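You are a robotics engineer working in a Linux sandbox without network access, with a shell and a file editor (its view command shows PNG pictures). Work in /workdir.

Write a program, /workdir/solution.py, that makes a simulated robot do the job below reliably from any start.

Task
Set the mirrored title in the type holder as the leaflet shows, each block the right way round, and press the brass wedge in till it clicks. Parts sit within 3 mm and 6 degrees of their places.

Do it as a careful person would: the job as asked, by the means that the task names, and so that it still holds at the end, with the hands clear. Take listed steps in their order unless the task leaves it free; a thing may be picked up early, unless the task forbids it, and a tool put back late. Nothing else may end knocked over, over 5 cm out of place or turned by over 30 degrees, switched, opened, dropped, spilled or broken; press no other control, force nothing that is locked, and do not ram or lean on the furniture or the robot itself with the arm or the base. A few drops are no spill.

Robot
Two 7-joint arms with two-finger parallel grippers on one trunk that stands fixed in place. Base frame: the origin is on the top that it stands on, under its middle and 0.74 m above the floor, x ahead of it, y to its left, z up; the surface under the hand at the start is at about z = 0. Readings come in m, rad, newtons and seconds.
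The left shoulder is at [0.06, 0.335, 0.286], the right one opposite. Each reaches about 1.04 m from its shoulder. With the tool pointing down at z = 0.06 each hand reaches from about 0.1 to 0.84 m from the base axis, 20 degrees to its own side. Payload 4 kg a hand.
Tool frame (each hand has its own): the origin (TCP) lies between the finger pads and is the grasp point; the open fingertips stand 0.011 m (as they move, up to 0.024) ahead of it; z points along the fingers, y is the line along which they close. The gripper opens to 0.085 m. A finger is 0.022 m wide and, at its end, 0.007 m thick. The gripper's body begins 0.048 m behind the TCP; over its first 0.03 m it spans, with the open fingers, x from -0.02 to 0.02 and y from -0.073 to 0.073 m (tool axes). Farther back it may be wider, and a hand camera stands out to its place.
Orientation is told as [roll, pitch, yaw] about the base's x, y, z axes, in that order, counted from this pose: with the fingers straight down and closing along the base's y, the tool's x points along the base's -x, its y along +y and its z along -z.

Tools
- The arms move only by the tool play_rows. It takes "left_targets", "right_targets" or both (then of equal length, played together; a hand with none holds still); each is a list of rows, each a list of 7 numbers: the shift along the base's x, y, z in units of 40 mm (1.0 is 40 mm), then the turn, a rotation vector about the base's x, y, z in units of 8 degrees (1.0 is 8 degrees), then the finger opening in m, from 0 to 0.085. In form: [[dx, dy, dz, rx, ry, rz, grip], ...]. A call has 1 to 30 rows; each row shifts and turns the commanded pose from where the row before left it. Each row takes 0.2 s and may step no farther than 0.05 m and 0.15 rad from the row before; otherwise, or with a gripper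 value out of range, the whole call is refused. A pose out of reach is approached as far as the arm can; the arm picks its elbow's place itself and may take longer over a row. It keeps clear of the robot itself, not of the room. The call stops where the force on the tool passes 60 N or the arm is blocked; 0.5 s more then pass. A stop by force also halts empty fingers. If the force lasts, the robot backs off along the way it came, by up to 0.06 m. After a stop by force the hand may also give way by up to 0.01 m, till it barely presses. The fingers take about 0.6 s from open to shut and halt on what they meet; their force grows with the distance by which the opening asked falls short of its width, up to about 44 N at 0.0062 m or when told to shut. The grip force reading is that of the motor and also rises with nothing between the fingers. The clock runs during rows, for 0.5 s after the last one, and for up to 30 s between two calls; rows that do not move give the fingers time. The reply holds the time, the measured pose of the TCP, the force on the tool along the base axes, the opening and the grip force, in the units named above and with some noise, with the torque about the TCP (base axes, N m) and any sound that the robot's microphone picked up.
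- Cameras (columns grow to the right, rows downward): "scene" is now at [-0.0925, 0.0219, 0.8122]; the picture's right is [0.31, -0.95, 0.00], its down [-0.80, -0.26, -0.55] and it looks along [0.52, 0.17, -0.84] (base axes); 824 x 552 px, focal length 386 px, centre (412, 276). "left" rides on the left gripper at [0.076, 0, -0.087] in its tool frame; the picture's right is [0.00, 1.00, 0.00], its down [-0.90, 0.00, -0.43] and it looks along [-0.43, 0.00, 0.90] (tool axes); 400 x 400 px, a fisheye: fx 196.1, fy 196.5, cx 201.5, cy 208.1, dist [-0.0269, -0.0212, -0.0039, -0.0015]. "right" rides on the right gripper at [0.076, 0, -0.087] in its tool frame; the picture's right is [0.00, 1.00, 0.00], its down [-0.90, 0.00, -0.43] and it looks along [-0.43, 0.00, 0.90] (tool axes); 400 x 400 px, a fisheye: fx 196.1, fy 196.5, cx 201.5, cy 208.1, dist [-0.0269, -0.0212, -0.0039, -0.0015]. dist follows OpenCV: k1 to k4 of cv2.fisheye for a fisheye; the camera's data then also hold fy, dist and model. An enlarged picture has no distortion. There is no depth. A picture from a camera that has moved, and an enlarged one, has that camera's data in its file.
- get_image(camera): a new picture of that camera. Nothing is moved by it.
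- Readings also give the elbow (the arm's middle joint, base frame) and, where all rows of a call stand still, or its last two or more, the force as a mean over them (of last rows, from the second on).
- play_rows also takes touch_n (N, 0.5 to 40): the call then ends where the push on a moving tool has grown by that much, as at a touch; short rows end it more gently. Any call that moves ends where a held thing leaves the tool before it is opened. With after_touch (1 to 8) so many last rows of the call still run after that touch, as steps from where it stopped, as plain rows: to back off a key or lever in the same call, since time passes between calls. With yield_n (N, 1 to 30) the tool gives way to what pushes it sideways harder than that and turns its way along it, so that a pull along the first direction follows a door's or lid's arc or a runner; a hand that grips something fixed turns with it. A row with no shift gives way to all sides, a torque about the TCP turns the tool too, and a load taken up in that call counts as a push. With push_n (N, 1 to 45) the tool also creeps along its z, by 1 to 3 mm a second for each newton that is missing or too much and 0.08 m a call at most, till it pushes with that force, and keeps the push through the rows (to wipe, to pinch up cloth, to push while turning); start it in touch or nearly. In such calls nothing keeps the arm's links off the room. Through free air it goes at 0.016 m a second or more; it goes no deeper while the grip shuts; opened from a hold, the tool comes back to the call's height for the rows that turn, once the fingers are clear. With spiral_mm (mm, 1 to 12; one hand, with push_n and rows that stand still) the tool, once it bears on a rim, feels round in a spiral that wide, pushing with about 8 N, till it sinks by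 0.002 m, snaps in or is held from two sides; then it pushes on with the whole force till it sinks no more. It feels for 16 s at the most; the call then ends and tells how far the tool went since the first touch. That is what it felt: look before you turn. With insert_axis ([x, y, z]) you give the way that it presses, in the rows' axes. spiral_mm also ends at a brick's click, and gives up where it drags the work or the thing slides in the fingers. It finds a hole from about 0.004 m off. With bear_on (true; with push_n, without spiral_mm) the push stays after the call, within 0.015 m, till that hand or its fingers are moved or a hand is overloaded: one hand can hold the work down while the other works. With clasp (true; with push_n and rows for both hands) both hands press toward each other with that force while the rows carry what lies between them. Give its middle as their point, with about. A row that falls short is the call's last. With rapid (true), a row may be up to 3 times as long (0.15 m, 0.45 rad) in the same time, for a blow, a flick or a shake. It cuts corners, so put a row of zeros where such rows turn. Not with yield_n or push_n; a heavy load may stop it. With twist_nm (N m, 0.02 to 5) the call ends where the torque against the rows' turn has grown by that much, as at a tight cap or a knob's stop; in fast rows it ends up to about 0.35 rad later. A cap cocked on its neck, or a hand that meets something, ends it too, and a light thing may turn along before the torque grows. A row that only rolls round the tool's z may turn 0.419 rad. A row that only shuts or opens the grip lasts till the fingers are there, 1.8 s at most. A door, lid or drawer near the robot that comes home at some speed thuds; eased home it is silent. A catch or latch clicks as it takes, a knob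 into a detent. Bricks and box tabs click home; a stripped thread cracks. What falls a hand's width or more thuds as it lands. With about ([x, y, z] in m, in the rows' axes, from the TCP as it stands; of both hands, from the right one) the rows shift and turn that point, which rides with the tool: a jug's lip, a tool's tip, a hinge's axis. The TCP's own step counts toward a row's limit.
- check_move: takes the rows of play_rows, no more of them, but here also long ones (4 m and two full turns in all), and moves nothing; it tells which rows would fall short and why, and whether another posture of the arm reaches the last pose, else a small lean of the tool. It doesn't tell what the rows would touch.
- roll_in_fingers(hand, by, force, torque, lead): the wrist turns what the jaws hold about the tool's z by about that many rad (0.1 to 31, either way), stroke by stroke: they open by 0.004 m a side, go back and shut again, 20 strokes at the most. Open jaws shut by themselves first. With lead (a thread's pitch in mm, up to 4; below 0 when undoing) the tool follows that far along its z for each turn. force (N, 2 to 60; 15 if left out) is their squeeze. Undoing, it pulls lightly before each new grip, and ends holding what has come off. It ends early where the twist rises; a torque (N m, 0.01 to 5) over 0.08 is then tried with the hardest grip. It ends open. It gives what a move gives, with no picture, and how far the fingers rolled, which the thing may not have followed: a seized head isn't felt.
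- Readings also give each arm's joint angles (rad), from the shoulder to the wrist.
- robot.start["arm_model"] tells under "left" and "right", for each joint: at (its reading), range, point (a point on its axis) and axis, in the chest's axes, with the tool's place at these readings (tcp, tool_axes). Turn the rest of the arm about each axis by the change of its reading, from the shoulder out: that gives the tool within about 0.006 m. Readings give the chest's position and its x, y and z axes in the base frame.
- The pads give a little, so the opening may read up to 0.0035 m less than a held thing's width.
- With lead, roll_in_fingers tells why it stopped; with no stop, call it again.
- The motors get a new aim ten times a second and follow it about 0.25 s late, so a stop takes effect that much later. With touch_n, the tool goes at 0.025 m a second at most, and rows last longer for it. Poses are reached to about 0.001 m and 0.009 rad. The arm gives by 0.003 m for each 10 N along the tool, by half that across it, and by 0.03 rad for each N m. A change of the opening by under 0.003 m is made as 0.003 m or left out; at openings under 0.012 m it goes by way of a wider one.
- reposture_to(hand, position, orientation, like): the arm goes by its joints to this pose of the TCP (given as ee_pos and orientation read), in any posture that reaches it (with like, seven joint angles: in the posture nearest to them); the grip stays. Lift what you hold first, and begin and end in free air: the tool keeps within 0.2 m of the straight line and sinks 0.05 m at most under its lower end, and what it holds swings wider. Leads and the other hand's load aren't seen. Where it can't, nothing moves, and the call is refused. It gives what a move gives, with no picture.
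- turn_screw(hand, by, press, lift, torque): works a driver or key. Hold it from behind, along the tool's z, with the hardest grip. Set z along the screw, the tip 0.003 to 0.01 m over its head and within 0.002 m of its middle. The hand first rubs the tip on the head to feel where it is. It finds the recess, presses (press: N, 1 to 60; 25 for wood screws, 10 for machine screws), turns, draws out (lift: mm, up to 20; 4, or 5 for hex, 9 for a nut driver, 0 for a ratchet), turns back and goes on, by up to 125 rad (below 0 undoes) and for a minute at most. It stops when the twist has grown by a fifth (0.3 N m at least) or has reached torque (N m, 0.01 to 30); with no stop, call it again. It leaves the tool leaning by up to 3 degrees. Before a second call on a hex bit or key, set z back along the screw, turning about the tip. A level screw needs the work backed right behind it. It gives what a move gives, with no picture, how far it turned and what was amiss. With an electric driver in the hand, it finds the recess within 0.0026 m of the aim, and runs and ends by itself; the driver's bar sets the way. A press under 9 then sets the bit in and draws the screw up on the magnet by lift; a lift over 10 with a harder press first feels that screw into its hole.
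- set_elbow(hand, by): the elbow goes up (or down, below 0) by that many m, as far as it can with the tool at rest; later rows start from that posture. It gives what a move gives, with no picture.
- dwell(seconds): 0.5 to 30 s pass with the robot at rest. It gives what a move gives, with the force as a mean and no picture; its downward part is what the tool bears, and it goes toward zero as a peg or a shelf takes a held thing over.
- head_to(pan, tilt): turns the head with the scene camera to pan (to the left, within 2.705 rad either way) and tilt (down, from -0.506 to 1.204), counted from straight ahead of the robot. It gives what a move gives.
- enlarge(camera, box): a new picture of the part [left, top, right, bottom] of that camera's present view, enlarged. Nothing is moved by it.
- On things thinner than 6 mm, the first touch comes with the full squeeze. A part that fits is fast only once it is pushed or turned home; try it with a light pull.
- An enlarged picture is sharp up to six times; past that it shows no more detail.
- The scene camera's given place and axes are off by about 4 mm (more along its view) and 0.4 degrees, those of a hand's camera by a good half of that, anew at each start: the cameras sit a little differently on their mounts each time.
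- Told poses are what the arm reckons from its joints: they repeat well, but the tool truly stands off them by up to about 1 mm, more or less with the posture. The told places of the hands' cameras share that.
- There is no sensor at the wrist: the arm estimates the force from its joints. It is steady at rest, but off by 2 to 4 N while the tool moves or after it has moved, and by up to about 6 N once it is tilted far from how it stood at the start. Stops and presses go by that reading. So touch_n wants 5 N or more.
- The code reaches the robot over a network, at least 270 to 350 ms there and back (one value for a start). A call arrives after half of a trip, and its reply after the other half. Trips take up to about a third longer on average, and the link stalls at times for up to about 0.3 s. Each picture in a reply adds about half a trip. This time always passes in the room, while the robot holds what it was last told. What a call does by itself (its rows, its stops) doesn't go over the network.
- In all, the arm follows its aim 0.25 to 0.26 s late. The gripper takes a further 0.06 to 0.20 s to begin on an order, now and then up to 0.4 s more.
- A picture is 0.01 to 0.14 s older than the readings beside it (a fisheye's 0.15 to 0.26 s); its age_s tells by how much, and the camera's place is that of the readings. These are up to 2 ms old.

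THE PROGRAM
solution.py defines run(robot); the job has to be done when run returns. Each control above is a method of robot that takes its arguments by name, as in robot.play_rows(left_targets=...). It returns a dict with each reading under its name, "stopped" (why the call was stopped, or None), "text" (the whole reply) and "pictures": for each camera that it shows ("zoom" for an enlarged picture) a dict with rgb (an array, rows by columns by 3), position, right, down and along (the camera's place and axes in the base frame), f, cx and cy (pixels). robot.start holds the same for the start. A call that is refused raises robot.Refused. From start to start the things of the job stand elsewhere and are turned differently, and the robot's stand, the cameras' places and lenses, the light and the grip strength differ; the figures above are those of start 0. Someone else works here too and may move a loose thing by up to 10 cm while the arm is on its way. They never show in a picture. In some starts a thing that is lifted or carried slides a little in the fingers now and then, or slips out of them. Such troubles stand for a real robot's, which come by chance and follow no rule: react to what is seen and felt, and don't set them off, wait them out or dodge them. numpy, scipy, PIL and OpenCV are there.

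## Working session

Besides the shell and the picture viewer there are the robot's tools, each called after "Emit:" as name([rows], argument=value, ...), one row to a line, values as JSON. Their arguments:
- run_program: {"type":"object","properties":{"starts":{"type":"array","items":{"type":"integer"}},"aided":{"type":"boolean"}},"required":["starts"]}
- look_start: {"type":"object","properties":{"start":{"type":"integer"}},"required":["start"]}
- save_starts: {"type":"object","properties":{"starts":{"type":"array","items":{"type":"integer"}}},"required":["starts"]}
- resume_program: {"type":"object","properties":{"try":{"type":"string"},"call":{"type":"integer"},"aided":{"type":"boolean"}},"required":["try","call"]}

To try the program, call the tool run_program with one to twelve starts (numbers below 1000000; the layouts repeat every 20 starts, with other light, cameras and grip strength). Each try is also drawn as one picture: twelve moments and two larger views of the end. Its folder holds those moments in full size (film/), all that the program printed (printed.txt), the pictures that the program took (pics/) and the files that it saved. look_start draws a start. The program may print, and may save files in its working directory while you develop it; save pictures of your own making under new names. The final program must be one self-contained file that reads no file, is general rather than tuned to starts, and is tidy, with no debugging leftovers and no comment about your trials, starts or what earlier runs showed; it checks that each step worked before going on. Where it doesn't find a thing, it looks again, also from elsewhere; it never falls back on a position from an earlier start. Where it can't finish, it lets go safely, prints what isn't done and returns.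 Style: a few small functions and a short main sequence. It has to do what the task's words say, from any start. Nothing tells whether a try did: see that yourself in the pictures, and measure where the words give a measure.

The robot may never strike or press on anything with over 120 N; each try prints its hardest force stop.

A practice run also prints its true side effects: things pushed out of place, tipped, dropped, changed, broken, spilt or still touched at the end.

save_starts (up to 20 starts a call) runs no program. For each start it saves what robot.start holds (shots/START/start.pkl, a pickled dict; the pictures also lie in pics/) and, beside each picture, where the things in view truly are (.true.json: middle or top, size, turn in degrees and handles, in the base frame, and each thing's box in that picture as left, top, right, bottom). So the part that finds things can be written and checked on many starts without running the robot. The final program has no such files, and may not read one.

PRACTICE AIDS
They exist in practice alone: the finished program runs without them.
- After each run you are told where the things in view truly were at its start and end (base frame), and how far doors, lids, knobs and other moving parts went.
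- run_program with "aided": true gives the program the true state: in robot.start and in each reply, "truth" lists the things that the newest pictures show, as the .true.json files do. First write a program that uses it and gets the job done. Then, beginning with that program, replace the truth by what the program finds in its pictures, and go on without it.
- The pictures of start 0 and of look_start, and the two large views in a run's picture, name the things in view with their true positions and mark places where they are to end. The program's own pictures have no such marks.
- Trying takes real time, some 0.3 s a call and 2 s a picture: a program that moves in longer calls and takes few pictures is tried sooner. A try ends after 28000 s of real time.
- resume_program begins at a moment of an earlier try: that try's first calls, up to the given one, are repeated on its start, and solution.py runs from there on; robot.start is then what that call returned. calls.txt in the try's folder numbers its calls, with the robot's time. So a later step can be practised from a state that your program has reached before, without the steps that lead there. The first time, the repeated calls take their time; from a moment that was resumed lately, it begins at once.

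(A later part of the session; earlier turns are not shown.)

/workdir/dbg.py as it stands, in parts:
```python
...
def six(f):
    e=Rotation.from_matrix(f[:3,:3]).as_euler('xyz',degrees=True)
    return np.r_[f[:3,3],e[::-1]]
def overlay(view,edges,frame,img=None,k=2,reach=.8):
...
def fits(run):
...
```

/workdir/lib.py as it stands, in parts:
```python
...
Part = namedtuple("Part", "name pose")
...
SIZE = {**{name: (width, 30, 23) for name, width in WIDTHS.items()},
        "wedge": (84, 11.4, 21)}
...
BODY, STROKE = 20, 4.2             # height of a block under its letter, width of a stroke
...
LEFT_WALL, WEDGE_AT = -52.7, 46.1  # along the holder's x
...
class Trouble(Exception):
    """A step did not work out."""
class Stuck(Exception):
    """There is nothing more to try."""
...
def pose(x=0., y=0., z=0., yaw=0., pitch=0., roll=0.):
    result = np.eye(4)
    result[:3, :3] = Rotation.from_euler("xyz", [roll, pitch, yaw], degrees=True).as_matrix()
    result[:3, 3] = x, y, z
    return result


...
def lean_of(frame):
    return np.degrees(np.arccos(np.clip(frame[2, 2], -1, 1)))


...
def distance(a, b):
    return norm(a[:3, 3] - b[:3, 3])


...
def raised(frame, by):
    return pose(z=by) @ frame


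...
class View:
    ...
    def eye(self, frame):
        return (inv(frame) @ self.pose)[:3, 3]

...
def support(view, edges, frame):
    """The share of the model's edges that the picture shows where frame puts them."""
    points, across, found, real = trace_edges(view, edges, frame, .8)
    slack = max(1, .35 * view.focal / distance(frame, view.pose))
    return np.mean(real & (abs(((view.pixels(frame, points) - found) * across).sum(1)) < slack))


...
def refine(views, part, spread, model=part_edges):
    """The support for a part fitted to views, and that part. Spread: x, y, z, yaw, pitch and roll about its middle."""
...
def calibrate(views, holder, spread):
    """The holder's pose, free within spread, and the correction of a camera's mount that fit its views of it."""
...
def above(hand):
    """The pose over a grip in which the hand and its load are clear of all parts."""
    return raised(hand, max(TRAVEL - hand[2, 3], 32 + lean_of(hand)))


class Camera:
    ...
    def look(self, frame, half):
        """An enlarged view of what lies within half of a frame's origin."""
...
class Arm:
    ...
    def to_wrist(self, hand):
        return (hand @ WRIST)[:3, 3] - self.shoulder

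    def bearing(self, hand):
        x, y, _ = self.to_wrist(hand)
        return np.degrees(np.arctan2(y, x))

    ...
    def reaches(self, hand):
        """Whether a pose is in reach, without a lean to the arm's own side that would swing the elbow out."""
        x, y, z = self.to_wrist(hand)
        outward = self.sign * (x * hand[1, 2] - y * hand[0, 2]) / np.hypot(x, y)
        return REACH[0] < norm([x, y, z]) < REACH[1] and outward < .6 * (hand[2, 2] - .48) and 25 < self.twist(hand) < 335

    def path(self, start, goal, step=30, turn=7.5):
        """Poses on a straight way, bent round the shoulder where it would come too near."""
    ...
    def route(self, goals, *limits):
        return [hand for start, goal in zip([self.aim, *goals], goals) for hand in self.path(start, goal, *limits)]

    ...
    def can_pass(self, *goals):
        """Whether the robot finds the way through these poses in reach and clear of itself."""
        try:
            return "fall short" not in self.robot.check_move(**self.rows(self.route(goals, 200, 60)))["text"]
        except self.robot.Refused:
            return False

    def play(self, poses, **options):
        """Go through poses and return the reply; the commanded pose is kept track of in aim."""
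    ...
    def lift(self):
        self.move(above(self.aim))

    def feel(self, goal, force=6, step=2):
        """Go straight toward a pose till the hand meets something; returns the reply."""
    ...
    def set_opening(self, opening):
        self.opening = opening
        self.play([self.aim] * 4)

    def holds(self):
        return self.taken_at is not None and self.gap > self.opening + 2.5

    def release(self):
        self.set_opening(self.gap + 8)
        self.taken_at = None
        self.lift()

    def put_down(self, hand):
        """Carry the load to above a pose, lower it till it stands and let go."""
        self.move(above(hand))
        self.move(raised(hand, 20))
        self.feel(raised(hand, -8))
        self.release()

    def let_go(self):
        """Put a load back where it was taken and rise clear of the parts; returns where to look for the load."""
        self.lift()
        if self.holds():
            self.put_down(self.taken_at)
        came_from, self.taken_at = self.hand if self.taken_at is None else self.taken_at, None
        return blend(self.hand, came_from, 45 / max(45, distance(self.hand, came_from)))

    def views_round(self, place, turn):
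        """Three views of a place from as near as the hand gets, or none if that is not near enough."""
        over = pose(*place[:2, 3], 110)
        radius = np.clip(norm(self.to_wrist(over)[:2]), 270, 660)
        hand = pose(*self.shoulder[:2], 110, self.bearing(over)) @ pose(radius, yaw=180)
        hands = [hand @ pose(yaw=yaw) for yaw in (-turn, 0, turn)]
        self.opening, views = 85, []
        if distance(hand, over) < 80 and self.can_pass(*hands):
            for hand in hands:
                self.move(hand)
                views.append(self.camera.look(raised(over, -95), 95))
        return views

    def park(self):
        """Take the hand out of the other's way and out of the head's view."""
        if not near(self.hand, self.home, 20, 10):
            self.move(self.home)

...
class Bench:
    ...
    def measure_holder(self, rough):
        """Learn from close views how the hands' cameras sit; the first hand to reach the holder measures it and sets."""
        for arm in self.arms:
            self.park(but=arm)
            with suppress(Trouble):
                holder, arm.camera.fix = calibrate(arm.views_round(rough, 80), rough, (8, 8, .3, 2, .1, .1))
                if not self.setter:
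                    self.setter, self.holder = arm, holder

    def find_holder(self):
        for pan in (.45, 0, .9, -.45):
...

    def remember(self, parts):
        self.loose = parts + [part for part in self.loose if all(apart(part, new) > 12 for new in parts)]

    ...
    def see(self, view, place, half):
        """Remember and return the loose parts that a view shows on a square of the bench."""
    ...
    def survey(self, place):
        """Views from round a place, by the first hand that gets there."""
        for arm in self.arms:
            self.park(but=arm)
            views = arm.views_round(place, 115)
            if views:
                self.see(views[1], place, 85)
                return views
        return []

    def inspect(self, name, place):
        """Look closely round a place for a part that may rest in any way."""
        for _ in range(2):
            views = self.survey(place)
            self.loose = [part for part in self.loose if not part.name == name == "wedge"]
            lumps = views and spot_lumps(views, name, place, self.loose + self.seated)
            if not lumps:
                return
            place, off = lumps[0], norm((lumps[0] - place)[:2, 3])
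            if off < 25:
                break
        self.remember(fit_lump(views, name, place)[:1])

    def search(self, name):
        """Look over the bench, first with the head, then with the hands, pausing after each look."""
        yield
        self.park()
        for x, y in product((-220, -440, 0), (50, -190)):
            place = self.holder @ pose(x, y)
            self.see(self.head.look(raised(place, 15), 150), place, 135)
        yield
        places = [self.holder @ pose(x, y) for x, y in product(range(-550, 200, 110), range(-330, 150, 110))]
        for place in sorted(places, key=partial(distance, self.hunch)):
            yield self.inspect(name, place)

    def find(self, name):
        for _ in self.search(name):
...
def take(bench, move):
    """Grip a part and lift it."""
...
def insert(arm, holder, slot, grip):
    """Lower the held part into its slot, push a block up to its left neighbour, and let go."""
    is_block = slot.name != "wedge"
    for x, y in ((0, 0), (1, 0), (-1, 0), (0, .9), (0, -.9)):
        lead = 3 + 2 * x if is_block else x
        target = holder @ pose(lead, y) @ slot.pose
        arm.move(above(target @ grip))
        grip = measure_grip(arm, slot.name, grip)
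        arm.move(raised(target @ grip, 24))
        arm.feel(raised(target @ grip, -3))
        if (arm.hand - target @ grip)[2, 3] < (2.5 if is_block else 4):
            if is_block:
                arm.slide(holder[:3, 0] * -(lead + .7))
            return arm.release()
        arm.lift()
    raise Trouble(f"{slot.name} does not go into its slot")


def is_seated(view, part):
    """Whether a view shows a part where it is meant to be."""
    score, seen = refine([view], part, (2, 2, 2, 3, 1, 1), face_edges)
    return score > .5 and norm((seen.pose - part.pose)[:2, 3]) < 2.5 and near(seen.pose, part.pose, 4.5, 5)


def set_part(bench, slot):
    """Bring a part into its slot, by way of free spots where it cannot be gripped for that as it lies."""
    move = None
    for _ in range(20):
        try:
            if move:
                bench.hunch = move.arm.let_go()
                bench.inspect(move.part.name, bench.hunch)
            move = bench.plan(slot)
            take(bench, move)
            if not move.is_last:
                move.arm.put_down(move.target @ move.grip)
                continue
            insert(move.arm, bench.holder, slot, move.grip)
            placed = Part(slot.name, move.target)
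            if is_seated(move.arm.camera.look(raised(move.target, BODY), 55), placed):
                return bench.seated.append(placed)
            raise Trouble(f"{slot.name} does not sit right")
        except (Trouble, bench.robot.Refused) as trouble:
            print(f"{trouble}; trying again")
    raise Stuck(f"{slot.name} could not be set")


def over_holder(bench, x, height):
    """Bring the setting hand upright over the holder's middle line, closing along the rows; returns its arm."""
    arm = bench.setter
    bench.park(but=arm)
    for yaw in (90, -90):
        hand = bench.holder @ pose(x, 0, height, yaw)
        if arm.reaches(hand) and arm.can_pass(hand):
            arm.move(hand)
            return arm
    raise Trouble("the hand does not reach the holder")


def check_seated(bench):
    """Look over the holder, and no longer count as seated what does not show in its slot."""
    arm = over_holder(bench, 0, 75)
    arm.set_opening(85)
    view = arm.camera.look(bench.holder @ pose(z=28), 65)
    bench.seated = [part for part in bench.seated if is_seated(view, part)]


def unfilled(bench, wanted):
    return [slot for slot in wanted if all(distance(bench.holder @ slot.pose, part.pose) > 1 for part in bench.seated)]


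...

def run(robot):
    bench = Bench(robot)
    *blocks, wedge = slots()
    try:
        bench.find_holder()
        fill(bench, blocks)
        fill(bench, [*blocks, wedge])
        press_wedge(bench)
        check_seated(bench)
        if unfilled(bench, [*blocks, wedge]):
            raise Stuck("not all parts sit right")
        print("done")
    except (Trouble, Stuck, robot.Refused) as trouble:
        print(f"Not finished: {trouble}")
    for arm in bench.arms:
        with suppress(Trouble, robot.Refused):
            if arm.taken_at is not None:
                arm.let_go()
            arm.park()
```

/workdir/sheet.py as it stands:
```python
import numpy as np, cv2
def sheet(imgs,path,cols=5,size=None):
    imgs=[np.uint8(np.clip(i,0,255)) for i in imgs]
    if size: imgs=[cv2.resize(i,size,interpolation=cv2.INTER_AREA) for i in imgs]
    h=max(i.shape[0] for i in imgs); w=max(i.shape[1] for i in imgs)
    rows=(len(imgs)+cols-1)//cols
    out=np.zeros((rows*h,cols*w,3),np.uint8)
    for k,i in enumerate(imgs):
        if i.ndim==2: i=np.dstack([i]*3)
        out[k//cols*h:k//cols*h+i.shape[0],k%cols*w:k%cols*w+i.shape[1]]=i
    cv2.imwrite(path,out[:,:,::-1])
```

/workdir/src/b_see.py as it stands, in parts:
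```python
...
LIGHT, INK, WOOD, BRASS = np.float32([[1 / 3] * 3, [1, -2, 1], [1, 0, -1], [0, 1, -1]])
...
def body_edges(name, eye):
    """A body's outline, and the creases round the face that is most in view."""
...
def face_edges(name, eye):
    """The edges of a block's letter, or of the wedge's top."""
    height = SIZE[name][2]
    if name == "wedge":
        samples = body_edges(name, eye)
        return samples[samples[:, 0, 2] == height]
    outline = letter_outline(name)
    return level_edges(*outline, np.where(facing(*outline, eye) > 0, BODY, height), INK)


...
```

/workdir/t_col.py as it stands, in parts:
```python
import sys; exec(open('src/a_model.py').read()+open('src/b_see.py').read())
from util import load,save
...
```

```bash
cd /workdir && python - <<'E'
e=open('src/e_job.py').read()
e=e.replace('''            with suppress(Trouble):
                holder, arm.camera.fix = calibrate(arm.views_round(rough, 80), rough, (8, 8, .3, 2, .1, .1))
''','''            with suppress(Trouble):
                holder, arm.camera.fix = calibrate(arm.views_round(rough, 80), rough, (8, 8, .3, 2, .1, .1))
''')
e=e.replace('''            views = arm.views_round(place, 115)
            if views:
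                self.see(views[1], place, 85)
                return views
        return []
''','''            with suppress(Trouble):
                views = arm.views_round(place, 115)
                self.see(views[1], place, 85)
                return views
        return []
''')
e=e.replace('''            self.loose = [part for part in self.loose if not part.name == name == "wedge"]
''','''            if name == "wedge":            # one view does not tell on which face it rests
                self.loose = [part for part in self.loose if part.name != name]
''')
e=e.replace('''            yield self.inspect(name, place)
''','''            self.inspect(name, place)
            yield
''')
e=e.replace('''    """Lower the held part into its slot, push a block up to its left neighbour, and let go."""''','''    """Lower the held part into its slot, push a block up to its left neighbour and let go; False if it does not go in."""''')
e=e.replace('''            return arm.release()
        arm.lift()
    raise Trouble(f"{slot.name} does not go into its slot")
''','''            arm.release()
            return True
        arm.lift()
    return False
''')
i=e.index('def set_part'); j=e.index('def run(')
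e=e[:i]+'''def set_part(bench, slot):
    """Bring a part into its slot, by way of free spots where it cannot be gripped for that; False if the slot is blocked."""
    move = None
    for _ in range(20):
        try:
            if move:
                bench.hunch = move.arm.let_go()
                bench.inspect(move.part.name, bench.hunch)
            move = bench.plan(slot)
            take(bench, move)
            if not move.is_last:
                move.arm.put_down(move.target @ move.grip)
            elif not insert(move.arm, bench.holder, slot, move.grip):
                move.arm.let_go()
                return False
            elif is_seated(move.arm.camera.look(raised(move.target, BODY), 55), Part(slot.name, move.target)):
                bench.seated.append(Part(slot.name, move.target))
                return True
        except (Trouble, bench.robot.Refused) as trouble:
            print(f"{trouble}; trying again")
    raise Stuck(f"{slot.name} could not be set")


def all_seated(bench, wanted):
    """Look over the holder; what does not show in its slot no longer counts as seated."""
    views = bench.survey(bench.holder)
    bench.seated = [part for part in bench.seated if any(is_seated(view, part) for view in views)]
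    return not bench.unfilled(wanted)


def fill(bench, wanted):
    """Set the parts of these slots in their order, till a look shows them all seated."""
    for _ in range(4):
        for slot in bench.unfilled(wanted):
            if not set_part(bench, slot):
                break
        if all_seated(bench, wanted):
            return
    raise Stuck("not all parts sit right")


def press_wedge(bench):
    """Press on the wedge's middle with the shut fingers till it clicks."""
    arm = bench.setter
    for force, yaw in product((30, 40), (90, -90)):
        hand = bench.holder @ pose(WEDGE_AT, 0, 37, yaw)
        if arm.reaches(hand) and arm.can_pass(above(hand), hand):
            arm.opening = 0
            arm.move(above(hand))
            arm.move(hand)
            reply = arm.feel(raised(hand, -24), force, step=1)
            arm.lift()
            if any(sound in reply["text"] for sound in ("snap", "click")):
                return
    raise Stuck("the wedge did not click")


'''+e[j:]
e=e.replace('''        check_seated(bench)
        if unfilled(bench, [*blocks, wedge]):
            raise Stuck("not all parts sit right")
''','''        if not all_seated(bench, [*blocks, wedge]):
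            raise Stuck("not all parts sit right")
''')
e=e.replace('''    def remember(self, parts):''','''    def unfilled(self, wanted):
        return [slot for slot in wanted if all(distance(self.holder @ slot.pose, part.pose) > 1 for part in self.seated)]

    def remember(self, parts):''')
open('src/e_job.py','w').write(e)
c=open('src/c_arm.py').read()
i=c.index('    def views_round'); j=c.index('    def park')
c=c[:i]+'''    def views_round(self, place, turn):
        """Three views of a place, the hand turning by this much between them."""
        over = pose(*place[:2, 3], 110)
        radius = np.clip(norm(self.to_wrist(over)[:2]), 270, 660)
        hand = pose(*self.shoulder[:2], 110, self.bearing(over)) @ pose(radius, yaw=180)
        hands = [hand @ pose(yaw=yaw) for yaw in (-turn, 0, turn)]
        self.opening, views = 85, []
        if distance(hand, over) > 60 or not self.can_pass(*hands):
            raise Trouble(f"the {self.side} hand cannot get over the place")
        for hand in hands:
            self.move(hand)
            views.append(self.camera.look(raised(over, -95), 95))
        return views

'''+c[j:]
open('src/c_arm.py','w').write(c)
E
cat > src/z_dev.py <<'E'


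# ---- development hooks
import builtins as _b, pickle as _pickle, time as _time
CHAOS = {}
_LOG, _FILE, _STRAYS, _STATE = [], [], [], {"carry": 0}


def log(*args):
    if not _FILE:
        _FILE.append(open("log.txt", "w"))
    _FILE[0].write(f"{_STATE.get('t', 0):6.0f} " + " ".join(map(str, args)) + "\n")
    _FILE[0].flush()


def print(*args):
    log(*args)
    _b.print(*[str(a)[:90] for a in args])


def _six(f):
    return np.round(np.r_[f[:3, 3], Rotation.from_matrix(f[:3, :3]).as_euler("xyz", degrees=True)[::-1]], 1).tolist()


def _wrap(owner, name):
    def deco(new):
        old = owner[name] if isinstance(owner, dict) else getattr(owner, name)
        f = lambda *a, **k: new(old, *a, **k)
        owner.__setitem__(name, f) if isinstance(owner, dict) else setattr(owner, name, f)
    return deco


@_wrap(View, "__init__")
def _(old, self, picture, fix=np.eye(4)):
    old(self, picture, fix)
    self.key = (np.array(picture["position"]), picture["f"], picture["cx"], picture["cy"], fix.copy(), float(np.sum(picture["rgb"])))


@_wrap(Arm, "note")
def _(old, self, reply):
    old(self, reply)
    _STATE["t"] = reply["time_s"]
    e = reply[f"{self.side}_elbow"]
    if e[2] < .3:
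        log("   low elbow", self.side, e, _six(self.hand))


@_wrap(globals(), "refine")
def _(old, views, part, spread, model=part_edges):
    out = old(views, part, spread, model)
    if model is not part_edges:
        _LOG.append((model.__name__, views[0].key, part.name, part.pose, spread, out[0], out[1].pose))
    _STATE["fit"] = out
    return out


@_wrap(globals(), "is_seated")
def _(old, view, part):
    ok = old(view, part)
    score, seen = _STATE["fit"]
    log("   seated", part.name, ok, round(score, 2), _six(inv(part.pose) @ seen.pose))
    return ok


@_wrap(globals(), "measure_grip")
def _(old, arm, name, grip):
    try:
        return old(arm, name, grip)
    finally:
        best = max(_LOG[-5:], key=lambda x: x[5])
        log("   grip", name, round(best[5], 2), _six(inv(arm.hand @ inv(grip)) @ best[6]))


@_wrap(globals(), "calibrate")
def _(old, views, holder, spread):
    out = old(views, holder, spread)
    log("calibrate", _six(out[0]), _six(out[1]))
    return out


@_wrap(Arm, "feel")
def _(old, self, goal, force=6, step=2):
    reply = old(self, goal, force, step)
    log("   feel", force, np.round((self.hand - goal)[:3, 3], 1).tolist(), str(reply["stopped"])[:30], "SNAP" * ("snap" in reply["text"]))
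    return reply


@_wrap(Bench, "plan")
def _(old, self, slot):
    t = _time.process_time()
    move = old(self, slot)
    _STATE["move"] = move
    log("PLAN", slot.name, move.part.name, move.arm.side, "last" * move.is_last, _six(move.part.pose), "->", _six(move.target), "leans",
        round(lean_of(move.part.pose @ move.grip)), round(lean_of(move.target @ move.grip)), "cpu", round(_time.process_time() - t))
    return move


@_wrap(globals(), "look_before_taking")
def _(old, bench, move):
    part = old(bench, move)
    log("   hover", _six(inv(move.part.pose) @ part.pose))
    return part


@_wrap(globals(), "spot_lumps")
def _(old, views, name, place, known):
    out = old(views, name, place, known)
    log("   lumps", name, np.round(place[:2, 3]).tolist(), [np.round(l[:3, 3]).tolist() for l in out])
    truth = _STATE["robot"].get_image(camera="right").get("truth") if _STATE["aided"] else None
    _STRAYS.append(dict(name=name, place=place, views=[{**v.__dict__, "rgb": np.uint8(v.rgb + .5)} for v in views], truth=truth, loose=[tuple(p) for p in known]))
    return out


@_wrap(globals(), "fit_lump")
def _(old, views, name, lump):
    out = old(views, name, lump)
    log("   stray", name, [(_six(p.pose), round(np.mean([support(v, partial(part_edges, name), p.pose) for v in views]), 2)) for p in out[:1]])
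    return out


@_wrap(Arm, "move")
def _(old, self, goal):
    name = _STATE["move"].part.name if "move" in _STATE else None
    plan = CHAOS.get(name)
    if plan and self.holds() and distance(self.aim, goal) > 60:
        tilt = plan.pop(0)
        if tilt is not None:
            rng = np.random.default_rng(int(abs(self.hand[0, 3]) * 1e4))
            poses = self.route([goal])
            k = int(len(poses) * rng.uniform(.25, 1))
            if tilt:
                drop = raised(poses[k], 12) @ (pose(roll=tilt * rng.choice([-1, 1])) if name == "wedge" else pose(pitch=tilt))
                if self.can_pass(drop):
                    old(self, drop)
                poses, k = [self.aim] * 4, 0
            opening = self.opening
            if k:
                self.play(poses[:k])
            self.opening = 60
            self.play(poses[k:k + 3] + [poses[min(k + 2, len(poses) - 1)]])
            old(self, raised(self.aim, 15))
            self.set_opening(opening)
            raise Trouble(f"CHAOS drop of {name}")
    return old(self, goal)


@_wrap(globals(), "run")
def _(old, robot):
    _STATE.update(robot=robot, aided="truth" in robot.start)
    try:
        old(robot)
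    finally:
        _pickle.dump(_LOG, open("fits.pkl", "wb"))
        _pickle.dump(_STRAYS, open("topple.pkl", "wb"))
E
cat > dev.sh <<'E'
#!/bin/bash
cd /workdir; ./build.sh; (cat lib.py src/z_dev.py; echo "${1}") > solution.py; python -c "import solution"
E
./dev.sh
cat > t12.py <<'E'
from dbg import *
import multiprocessing as mp
cv2.setNumThreads(1)
def job(r):
    out=[]
    for f in fits(r):
        m=globals()[f['model']]
        s,p=refine([f['view']],Part(f['name'],f['p0']),f['spread'],m)
        out.append((f['model'],f['name'],f['score'],s,*six(inv(f['p1'])@p.pose)))
    return out
if __name__=='__main__':
    R=sum(mp.Pool().map(job,['012_start0','012_start4','012_start8','013_start14','013_start18','013_start11']),[])
    for m in ('held_edges','face_edges'):
        for n in SIZE:
            a=np.array([r[2:] for r in R if r[0]==m and r[1]==n and r[2]>.6])
            if len(a): print(m,n,len(a),'old',a[:,0].mean().round(2),'new',a[:,1].mean().round(2),a[:,1].min().round(2),'d',a[:,2:].mean(0),a[:,2:].std(0))
E
OMP_NUM_THREADS=1 python t12.py
```

```text
held_edges Y 28 old 0.96 new 0.97 0.96 d [ 0.01  0.   -0.01 -0.    0.   -0.  ] [0.02 0.01 0.03 0.03 0.02 0.03]
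held_edges B 50 old 0.84 new 0.84 0.74 d [ 0.   -0.    0.02  0.01 -0.   -0.  ] [0.02 0.02 0.04 0.01 0.03 0.05]
held_edges A 24 old 0.93 new 0.93 0.87 d [ 0.02  0.   -0.02 -0.    0.01  0.01] [0.02 0.01 0.03 0.02 0.04 0.04]
held_edges heart 30 old 0.88 new 0.88 0.75 d [ 0.    0.    0.01  0.   -0.    0.  ] [0.04 0.02 0.06 0.02 0.04 0.03]
held_edges L 24 old 0.85 new 0.83 0.2 d [ 0.02  0.01 -0.22  0.01  0.02  0.03] [0.07 0.02 1.08 0.01 0.11 0.04]
held_edges R 23 old 0.77 new 0.77 0.68 d [ 0.02  0.   -0.01  0.   -0.02 -0.  ] [0.02 0.01 0.03 0.02 0.03 0.03]
held_edges I 16 old 0.69 new 0.71 0.61 d [-0.04  0.   -0.01 -0.01  0.06 -0.  ] [0.12 0.02 0.15 0.03 0.06 0.02]
held_edges G 28 old 0.78 new 0.79 0.67 d [-0.01 -0.01  0.02  0.    0.02 -0.02] [0.03 0.01 0.03 0.04 0.04 0.03]
held_edges wedge 32 old 0.81 new 0.78 0.66 d [-0.69  0.09 -0.57  0.07 -0.02  0.08] [1.98 0.09 1.64 0.17 0.24 0.08]
face_edges Y 17 old 0.92 new 0.92 0.81 d [-0.   -0.   -0.01 -0.    0.   -0.03] [0.05 0.09 0.16 0.07 0.03 0.04]
face_edges B 33 old 0.88 new 0.88 0.71 d [-0.01 -0.02  0.02 -0.    0.01 -0.03] [0.02 0.03 0.05 0.05 0.02 0.04]
face_edges A 17 old 0.89 new 0.89 0.84 d [-0.    0.   -0.02  0.02  0.   -0.03] [0.01 0.02 0.05 0.03 0.02 0.03]
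face_edges heart 17 old 0.82 new 0.82 0.7 d [-0.   -0.01  0.03 -0.01 -0.01 -0.01] [0.03 0.02 0.07 0.04 0.02 0.01]
face_edges L 17 old 0.93 new 0.95 0.83 d [ 0.01 -0.01  0.    0.02  0.   -0.01] [0.01 0.02 0.05 0.04 0.02 0.01]
face_edges R 17 old 0.94 new 0.94 0.91 d [ 0.    0.01 -0.03 -0.   -0.   -0.01] [0.03 0.02 0.06 0.04 0.03 0.02]
face_edges I 17 old 0.99 new 0.99 0.86 d [ 0.   -0.   -0.01 -0.   -0.01 -0.01] [0.04 0.02 0.06 0.03 0.02 0.02]
face_edges G 17 old 0.92 new 0.92 0.79 d [-0.   -0.01  0.01  0.02  0.   -0.01] [0.02 0.02 0.04 0.07 0.02 0.03]
face_edges wedge 10 old 0.88 new 0.87 0.41 d [ 0.07 -0.1   0.19 -0.05 -0.11 -0.03] [0.13 0.15 0.14 0.15 0.14 0.04]
```

```bash
cd /workdir && cat > t12.py <<'E'
from dbg import *
import multiprocessing as mp, os
cv2.setNumThreads(1)
def job(r):
    F=[f for f in fits(r) if f['name']=='wedge']; out=[]
    H=[f for f in F if f['model']=='held_edges'][-5:]
    if H:
        old=max(H,key=lambda f:f['score'])
        new=[refine([f['view']],Part('wedge',f['p0']),f['spread'],held_edges) for f in H]
        s,p=max(new,key=lambda x:x[0])
        out.append(f"{r} held old {old['score']:.2f} {six(inv(H[0]['p0'])@old['p1'])} new {s:.2f} {six(inv(H[0]['p0'])@p.pose)} all {[round(x[0],2) for x in new]}")
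        im=overlay(H[0]['view'],partial(held_edges,'wedge'),p.pose,k=1)
    else: im=None
    for f in F:
        if f['model']=='face_edges':
            s,p=refine([f['view']],Part('wedge',f['p0']),f['spread'],face_edges)
            out.append(f"     face old {f['score']:.2f} new {s:.2f} {six(inv(f['p0'])@p.pose)}")
    return out,im
if __name__=='__main__':
    R=mp.Pool().map(job,[os.path.basename(r) for r in sorted(glob.glob('runs/01[23]*'))])
    for o,_ in R: print('\n'.join(o))
    sheet([im for _,im in R if im is not None][:6],'v/a.png',3)
E
OMP_NUM_THREADS=1 python t12.py
```

```text
012_start0 held old 0.83 [-0.31 -0.18 -0.27 -0.38  0.01 -0.03] new 0.76 [-0.36 -0.23 -0.31 -0.44 -0.03 -0.06] all [np.float64(0.75), np.float64(0.76), np.float64(0.76), np.float64(0.66), np.float64(0.76)]
     face old 0.75 new 0.41 [ 0.14 -0.76  1.33  0.23  0.11  0.03]
     face old 1.00 new 1.00 [-0.7  -0.61  1.58  0.25  0.29 -0.48]

012_start3 held old 0.86 [ 0.91  0.03  0.47 -0.07 -0.11 -0.04] new 0.81 [ 1.3  -0.07  1.11  0.01 -0.41 -0.13] all [np.float64(0.75), np.float64(0.79), np.float64(0.76), np.float64(0.81), np.float64(0.77)]
     face old 0.88 new 1.00 [ 0.45 -0.29  1.92  0.21 -0.19  0.02]
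     face old 1.00 new 1.00 [-0.42 -0.26  1.41  0.12  0.12 -0.45]
012_start4 held old 0.82 [ 0.27  0.09  0.06  0.1   0.2  -0.01] new 0.74 [ 0.33 -0.01  0.16 -0.07  0.06 -0.03] all [np.float64(0.73), np.float64(0.71), np.float64(0.74), np.float64(0.72), np.float64(0.66)]
     face old 0.76 new 0.77 [ 0.43 -0.33  1.82 -0.43  0.08  0.01]
     face old 1.00 new 1.00 [-0.27 -0.79  1.38 -0.42 -0.04 -0.27]
012_start6 held old 0.85 [-0.14 -0.32  0.37 -0.02  0.03  0.02] new 0.86 [-0.13 -0.32  0.38 -0.12  0.04  0.09] all [np.float64(0.83), np.float64(0.8), np.float64(0.86), np.float64(0.84), np.float64(0.82)]
     face old 0.81 new 0.98 [ 0.74 -0.79  1.82  0.12 -0.17  0.06]
     face old 1.00 new 1.00 [-0.12 -0.5   1.24  0.12 -0.01 -0.3 ]
012_start7 held old 0.83 [ 0.63 -0.39 -0.34  0.2  -0.1   0.02] new 0.80 [ 0.98 -0.35  0.01  0.12 -0.37  0.2 ] all [np.float64(0.8), np.float64(0.8), np.float64(0.76), np.float64(0.73), np.float64(0.78)]
     face old 0.75 new 0.70 [ 0.04 -0.82  1.66 -0.15  0.09  0.05]
     face old 0.99 new 1.00 [-0.88 -0.17  2.25 -0.21  0.21 -0.65]
012_start8 held old 0.88 [ 0.1   0.2   0.07 -0.03 -0.05 -0.03] new 0.82 [-0.22  0.3  -0.37  0.15  0.18  0.09] all [np.float64(0.8), np.float64(0.76), np.float64(0.79), np.float64(0.8), np.float64(0.82)]
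     face old 0.78 new 0.89 [ 0.45 -0.23  1.57  0.15 -0.04  0.02]
     face old 1.00 new 1.00 [-0.15 -0.54  0.97  0.04  0.2  -0.34]
012_start9 held old 0.92 [ 0.9  -0.14 -0.78 -0.11 -0.06  0.  ] new 0.83 [ 0.68 -0.26 -1.04  0.04  0.1   0.01] all [np.float64(0.8), np.float64(0.83), np.float64(0.78), np.float64(0.68), np.float64(0.8)]
     face old 0.88 new 1.00 [ 0.52 -0.59  2.42  0.34 -0.34  0.05]
     face old 1.00 new 1.00 [-0.29 -0.32  1.11  0.33 -0.11 -0.23]
013_start10 held old 0.90 [ 0.05 -0.53  0.34 -0.06  0.15 -0.02] new 0.86 [ 0.21 -0.41  0.5  -0.03  0.03  0.17] all [np.float64(0.78), np.float64(0.81), np.float64(0.86), np.float64(0.79), np.float64(0.76)]
     face old 0.93 new 0.98 [ 0.27 -0.18  2.05  0.21 -0.39  0.03]
     face old 1.00 new 1.00 [-0.05 -0.15  0.52  0.31  0.04 -0.19]
013_start11 held old 0.86 [ 0.51 -0.18  0.53 -0.16 -0.07  0.02] new 0.87 [ 0.53 -0.04  0.51  0.02 -0.08  0.17] all [np.float64(0.87), np.float64(0.84), np.float64(0.79), np.float64(0.81), np.float64(0.8)]
     face old 0.79 new 0.99 [ 0.25 -0.21  1.76  0.18 -0.12 -0.01]
     face old 1.00 new 1.00 [-0.21 -0.35  0.89  0.28  0.04 -0.22]
013_start13 held old 0.82 [ 0.18 -0.08 -0.07 -0.07 -0.01  0.01] new 0.85 [-0.07  0.06 -0.44  0.11  0.26  0.19] all [np.float64(0.8), np.float64(0.84), np.float64(0.85), np.float64(0.75), np.float64(0.85)]
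     face old 0.99 new 1.00 [ 0.5  -0.66  2.04  0.08 -0.48  0.01]
     face old 1.00 new 1.00 [ 0.05 -0.4   0.72  0.07  0.02 -0.17]
013_start14 held old 0.78 [ 0.5   0.43 -0.45 -0.02  0.23 -0.  ] new 0.75 [ 0.77  0.51 -0.09  0.3   0.01 -0.  ] all [np.float64(0.74), np.float64(0.74), np.float64(0.71), np.float64(0.75), np.float64(0.75)]
     face old 0.76 new 0.61 [ 0.76  0.33  1.71  0.26  0.12 -0.  ]
     face old 1.00 new 1.00 [-0.3  -0.84  1.   -0.22  0.17 -0.31]
013_start15 held old 0.88 [ 0.51 -0.41  0.86 -0.07 -0.07  0.02] new 0.77 [ 0.03 -0.31  0.3   0.02  0.3   0.1 ] all [np.float64(0.73), np.float64(0.77), np.float64(0.76), np.float64(0.77), np.float64(0.76)]
     face old 0.76 new 0.98 [ 0.24 -1.04  1.66  0.17 -0.03  0.05]
     face old 1.00 new 1.00 [-0.62 -0.63  1.12  0.1   0.16 -0.37]
013_start16 held old 0.85 [ 0.13 -0.04  0.85 -0.22 -0.05  0.  ] new 0.91 [-0.15 -0.02  0.48 -0.3   0.2  -0.05] all [np.float64(0.87), np.float64(0.51), np.float64(0.91), np.float64(0.9), np.float64(0.84)]
     face old 0.76 new 0.81 [ 0.03 -0.49  1.73 -0.3  -0.11  0.01]
     face old 1.00 new 1.00 [-0.07 -0.19  0.79 -0.19  0.12 -0.27]
013_start17 held old 0.90 [ 0.5  -0.22  0.84 -0.15 -0.01  0.  ] new 0.87 [ 0.16 -0.26  0.46 -0.14  0.26  0.09] all [np.float64(0.79), np.float64(0.87), np.float64(0.83), np.float64(0.8), np.float64(0.78)]
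     face old 0.96 new 1.00 [ 0.85 -0.55  2.66 -0.24 -0.35  0.03]
     face old 1.00 new 1.00 [-0.05 -0.64  0.93 -0.3  -0.   -0.16]

013_start19 held old 0.82 [-0.02 -0.27  0.55  0.18  0.27  0.01] new 0.80 [ 0.25 -0.31  0.94  0.07 -0.01  0.07] all [np.float64(0.8), np.float64(0.74), np.float64(0.8), np.float64(0.76), np.float64(0.76)]
     face old 0.75 new 0.63 [-0.01 -0.47  1.63 -0.23  0.11  0.03]
     face old 1.00 new 1.00 [-0.23  0.02  1.59 -0.44  0.13 -0.45]
```

View /workdir/v/a.png

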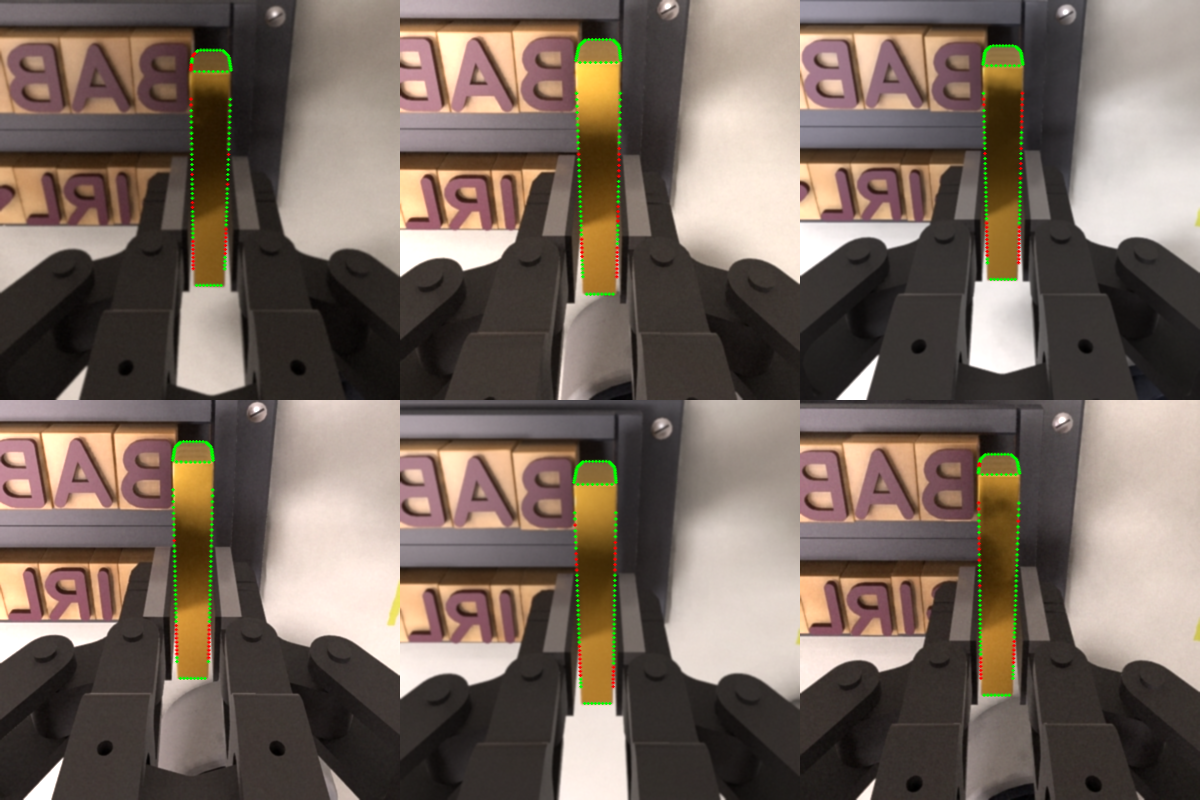

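```bash
cd /workdir && python - <<'E'
b=open('src/b_see.py').read()
b=b.replace('''        samples = body_edges(name, eye)
        return samples[samples[:, 0, 2] == height]
''','''        samples = body_edges(name, eye)
        samples[:, 3] = BRASS
        return samples[samples[:, 0, 2] == height]
''')
open('src/b_see.py','w').write(b)
E
./dev.sh 'CHAOS.update(wedge=[35])'; OMP_NUM_THREADS=1 python t12.py | grep face | cut -c1-32 | paste - - - -
```

```text
     face old 0.75 new 0.66 [ 0.	     face old 1.00 new 0.58 [-0.	     face old 0.88 new 0.76 [ 0.	     face old 1.00 new 0.60 [-0.
     face old 0.76 new 0.68 [ 0.	     face old 1.00 new 0.58 [-0.	     face old 0.81 new 0.84 [ 0.	     face old 1.00 new 0.59 [-0.
     face old 0.75 new 0.80 [ 0.	     face old 0.99 new 0.59 [-0.	     face old 0.78 new 0.64 [ 1.	     face old 1.00 new 0.59 [-0.
     face old 0.88 new 0.66 [ 0.	     face old 1.00 new 0.73 [-0.	     face old 0.93 new 0.71 [-0.	     face old 1.00 new 0.83 [-0.
     face old 0.79 new 0.73 [ 0.	     face old 1.00 new 0.87 [-0.	     face old 0.99 new 0.69 [ 0.	     face old 1.00 new 0.86 [-0.
     face old 0.76 new 0.82 [ 1.	     face old 1.00 new 0.47 [-0.	     face old 0.76 new 0.62 [ 0.	     face old 1.00 new 0.61 [-0.
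     face old 0.76 new 0.68 [ 0.	     face old 1.00 new 0.64 [-0.	     face old 0.96 new 0.71 [ 0.	     face old 1.00 new 0.96 [-0.
     face old 0.75 new 0.82 [ 0.	     face old 1.00 new 0.59 [-0.		
```

Emit:
run_program(starts=[0,4], aided=true)

```text
start 0: the program ran to its end; ended at 731 s after 333 calls; force stops 0; side effects: none; picture: runs/016_start0/film.png
truly, at the start (base frame, m): type block middle [0.311, 0.137, 0.018], turned 61.0 degrees; type block middle [0.408, 0.153, 0.018], turned -106.0 degrees; type block middle [0.372, 0.236, 0.018], turned -124.0 degrees; type block middle [0.276, 0.182, 0.018], turned -138.0 degrees; type block middle [0.342, 0.186, 0.018], turned -118.0 degrees; type block middle [0.487, 0.279, 0.012], turned -104.0 degrees; type block middle [0.29, 0.236, 0.018], turned -128.0 degrees; type block middle [0.366, 0.103, 0.018], turned -121.0 degrees; type block middle [0.546, 0.24, 0.012], turned 86.0 degrees; locking wedge middle [0.282, 0.089, 0.017], turned -122.0 degrees; type board middle [0.331, 0.169, 0.005], turned -122.0 degrees; leaflet middle [0.618, 0.004, 0.133], turned -135.0 degrees; leaflet middle [0.314, -0.3, 0.133], turned -135.0 degrees; tie ribbon middle [0.084, -0.148, 0.001]
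truly, at the end (base frame, m): type block middle [0.25, -0.015, 0.02], turned -135.0 degrees; type block middle [0.201, -0.064, 0.02], turned -135.0 degrees; type block middle [0.218, -0.047, 0.02], turned -135.0 degrees; type block middle [0.234, -0.031, 0.02], turned -135.0 degrees; type block middle [0.213, 0.026, 0.02], turned -135.0 degrees; type block middle [0.201, 0.014, 0.02], turned -135.0 degrees; type block middle [0.188, 0.0, 0.02], turned -135.0 degrees; type block middle [0.176, -0.012, 0.02], turned 45.0 degrees; type block middle [0.163, -0.025, 0.02], turned -135.0 degrees; locking wedge middle [0.169, -0.058, 0.02], turned -135.0 degrees; type board middle [0.331, 0.169, 0.005], turned -122.0 degrees; leaflet middle [0.314, -0.3, 0.133], turned -135.0 degrees
the right hand does not get there; trying again
stopped in row 7 (right hand): the arm was blocked; the commanded pose is now the measured
stopped in row 3 (right hand): the arm was blocked; the commanded pose is now the measured
stopped in row 3 (right hand): the arm was blocked (upper arm on something outside); the c
stopped in row 4 (right hand): the arm was blocked; the commanded pose is now the measured
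Not finished: the wedge did not click

start 4: the program ran to its end; ended at 129 s after 85 calls; force stops 0; side effects: none; picture: runs/016_start4/film.png
truly, at the start (base frame, m): type block middle [0.37, 0.076, 0.018], turned 27.0 degrees; type block middle [0.47, 0.086, 0.018], turned -138.0 degrees; type block middle [0.465, 0.172, 0.018], turned -136.0 degrees; type block middle [0.338, 0.134, 0.018], turned -136.0 degrees; type block middle [0.407, 0.141, 0.018], turned 47.0 degrees; type block middle [0.372, 0.285, 0.012], turned -39.0 degrees; type block middle [0.378, 0.199, 0.018], turned -78.0 degrees; type block middle [0.429, 0.044, 0.018], turned -133.0 degrees; type block middle [0.55, 0.226, 0.012], turned 169.0 degrees; locking wedge middle [0.344, 0.049, 0.017], turned -134.0 degrees; leaflet middle [0.618, 0.004, 0.133], turned -135.0 degrees; type board middle [0.41, 0.116, 0.005], turned -134.0 degrees; leaflet middle [0.314, -0.3, 0.133], turned -135.0 degrees
truly, at the end (base frame, m): type block middle [0.37, 0.076, 0.018], turned 27.0 degrees; type block middle [0.47, 0.086, 0.018], turned -138.0 degrees; type block middle [0.465, 0.172, 0.018], turned -136.0 degrees; type block middle [0.338, 0.134, 0.018], turned -136.0 degrees; type block middle [0.407, 0.141, 0.018], turned 47.0 degrees; type block middle [0.372, 0.285, 0.012], turned -39.0 degrees; type block middle [0.378, 0.199, 0.018], turned -78.0 degrees; type block middle [0.429, 0.044, 0.018], turned -133.0 degrees; type block middle [0.55, 0.226, 0.012], turned 169.0 degrees; locking wedge middle [0.344, 0.049, 0.017], turned -134.0 degrees; type board middle [0.41, 0.116, 0.005], turned -134.0 degrees; leaflet middle [0.314, -0.3, 0.133], turned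 -135.0 degrees
the left hand does not get there; trying again
the left hand does not get there; trying again
the left hand does not get there; trying again
the left hand does not get there; trying again
the left hand does not get there; trying again
the left hand does not get there; trying again
the left hand does not get there; trying again
the left hand does not get there; trying again
the left hand does not get there; trying again
the left hand does not get there; trying again
the left hand does not get there; trying again
the left hand does not get there; trying again
the left hand does not get there; trying again
the left hand does not get there; trying again
the left hand does not get there; trying again
the left hand does not get there; trying again
the left hand does not get there; trying again
the left hand does not get there; trying again
the left hand does not get there; trying again
the left hand does not get there; trying again
Not finished: Y could not be set
```

```bash
cd /workdir && head -12 runs/016_start4/log.txt; head -40 runs/016_start4/calls.txt | cut -c1-200; echo; grep -v "seated.*True\|hover\|feel [68]\|grip" runs/016_start0/log.txt | cut -c1-220
```

```text
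    32 calibrate [202.2, -25.0, 0.0, -135.3, 0.0, 0.0] [-0.8, -0.8, -3.2, 0.2, 0.3, -0.3]
    58 calibrate [202.2, -24.9, -0.0, -134.9, 0.1, 0.0] [-1.8, 0.6, 1.3, -0.0, -0.1, -0.1]
    58 calibrate [202.2, -25.0, 0.0, -135.3, 0.0, 0.0] [0.6, -3.1, -2.5, 0.2, 0.2, 0.4]
    67 the left hand does not get there; trying again
    70 the left hand does not get there; trying again
    73 the left hand does not get there; trying again
    76 the left hand does not get there; trying again
    79 the left hand does not get there; trying again
    82 the left hand does not get there; trying again
    86 the left hand does not get there; trying again
    89 the left hand does not get there; trying again
    92 the left hand does not get there; trying again
1 7.7 s reposture_to
2 16.8 s reposture_to
3 18.2 s head_to
4 18.5 s get_image
5 19.5 s enlarge
6 20.1 s check_move
7 24.1 s play_rows
8 24.4 s enlarge
9 28.0 s play_rows
10 28.3 s enlarge
11 31.9 s play_rows
12 32.2 s enlarge
13 37.1 s play_rows
14 37.4 s check_move
15 46.0 s play_rows
16 49.0 s play_rows
17 50.5 s play_rows
18 50.8 s enlarge
19 54.4 s play_rows
20 54.7 s enlarge
21 58.3 s play_rows
22 58.6 s enlarge
23 64.9 s play_rows
24 65.9 s play_rows
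25 67.0 s play_rows
26 68.0 s play_rows
27 69.0 s play_rows
28 70.0 s play_rows
29 71.1 s play_rows
30 72.1 s play_rows
31 73.2 s play_rows
32 74.2 s play_rows
33 75.2 s play_rows
34 76.2 s play_rows
35 77.3 s play_rows
36 78.3 s play_rows
37 79.3 s play_rows
38 80.4 s play_rows
39 81.4 s play_rows
40 82.4 s play_rows

    31 calibrate [201.2, -25.0, -0.0, -135.1, 0.0, -0.0] [-1.4, -2.0, -1.1, -0.1, -0.0, -0.1]
    58 calibrate [201.2, -24.6, -0.0, -135.3, 0.0, -0.0] [-0.5, 2.1, -2.5, -0.0, -0.1, 0.3]
    58 calibrate [201.2, -25.0, -0.0, -135.1, 0.0, -0.0] [2.9, 2.7, 4.9, 0.3, -0.0, -0.1]
    72 PLAN Y Y right  [314.2, 137.2, 1.2, 61.6, -0.0, -0.0] -> [151.8, 67.0, 3.1, -135.1, 0.0, -0.0] leans 0 0 cpu 7
   132    lumps Y [153.0, 67.0] [[152.0, 66.0, 31.0]]
   132    stray Y [([151.8, 66.2, 0.8, -135.6, 0.5, -0.2], np.float64(0.8))]
   132 PLAN Y Y right last [151.8, 66.2, 0.8, -135.6, 0.5, -0.2] -> [249.7, -15.3, 8.0, -135.1, 0.0, -0.0] leans 1 0 cpu 0
   170 PLAN B B right last [275.3, 181.3, 5.0, -137.8, 0.0, 0.0] -> [233.8, -31.2, 8.0, -135.1, 0.0, -0.0] leans 0 0 cpu 0
   196 PLAN A A right last [375.1, 236.7, 1.3, -123.6, 0.0, 0.0] -> [217.2, -47.8, 8.0, -135.1, 0.0, -0.0] leans 0 0 cpu 0
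   223 PLAN B B right last [411.7, 153.2, 0.9, -105.4, -0.0, 0.0] -> [200.5, -64.4, 8.0, -135.1, 0.0, -0.0] leans 0 0 cpu 0
   250 PLAN heart heart right last [341.8, 185.1, 5.4, -117.8, 0.0, -0.0] -> [213.1, 25.7, 8.0, -135.1, 0.0, -0.0] leans 0 0 cpu 0
   282 PLAN L L left  [487.0, 278.5, 0.8, -103.3, 0.0, -0.0] -> [307.5, 137.5, 3.0, -135.1, 0.0, -0.0] leans 0 0 cpu 2
   337    lumps L [308.0, 137.0] []
   337 PLAN L L right last [307.2, 136.2, 4.0, -135.3, 0.0, 0.0] -> [200.7, 13.3, 8.0, -135.1, 0.0, -0.0] leans 0 0 cpu 0
   367 PLAN R R right last [290.3, 236.2, 5.9, -128.5, 0.0, -0.0] -> [186.9, -0.4, 8.0, -135.1, 0.0, -0.0] leans 0 0 cpu 0
   394 PLAN I I right last [366.3, 100.8, 2.6, 59.3, -0.0, 0.0] -> [175.2, -12.1, 8.0, -135.1, 0.0, -0.0] leans 0 0 cpu 0
   431 PLAN G G left  [545.7, 239.3, 0.7, 86.8, 0.0, 0.0] -> [307.5, 137.5, 3.0, -90.1, 0.0, -0.0] leans 0 0 cpu 3
   492    lumps G [308.0, 138.0] [[306.0, 137.0, 37.0]]
   492    stray G [([307.0, 136.4, 7.2, -90.6, -0.0, -0.6], np.float64(0.79))]
   492 PLAN G G right last [307.0, 136.4, 7.2, -90.6, -0.0, -0.6] -> [162.5, -24.8, 8.0, -135.1, 0.0, -0.0] leans 1 0 cpu 0
   563 PLAN wedge wedge right last [278.7, 91.4, 0.3, -31.5, -0.0, 0.0] -> [168.5, -57.5, 8.0, -45.1, 0.0, 0.0] leans 0 0 cpu 0
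   593 the right hand does not get there; trying again
   609 stopped in row 7 (right hand): the arm was blocked; the commanded pose is now the measured one; trying again
   613 stopped in row 3 (right hand): the arm was blocked; the commanded pose is now the measured one; trying again
   616 stopped in row 3 (right hand): the arm was blocked (upper arm on something outside); the commanded pose is now the measured one; trying again
   620 stopped in row 4 (right hand): the arm was blocked; the commanded pose is now the measured one; trying again
   644    lumps wedge [287.0, -64.0] []
   657 PLAN wedge wedge right last [284.0, 89.6, 1.2, -31.4, -0.0, 0.0] -> [168.5, -57.5, 8.0, -45.1, 0.0, 0.0] leans 0 0 cpu 3
   718 Not finished: the wedge did not click
```

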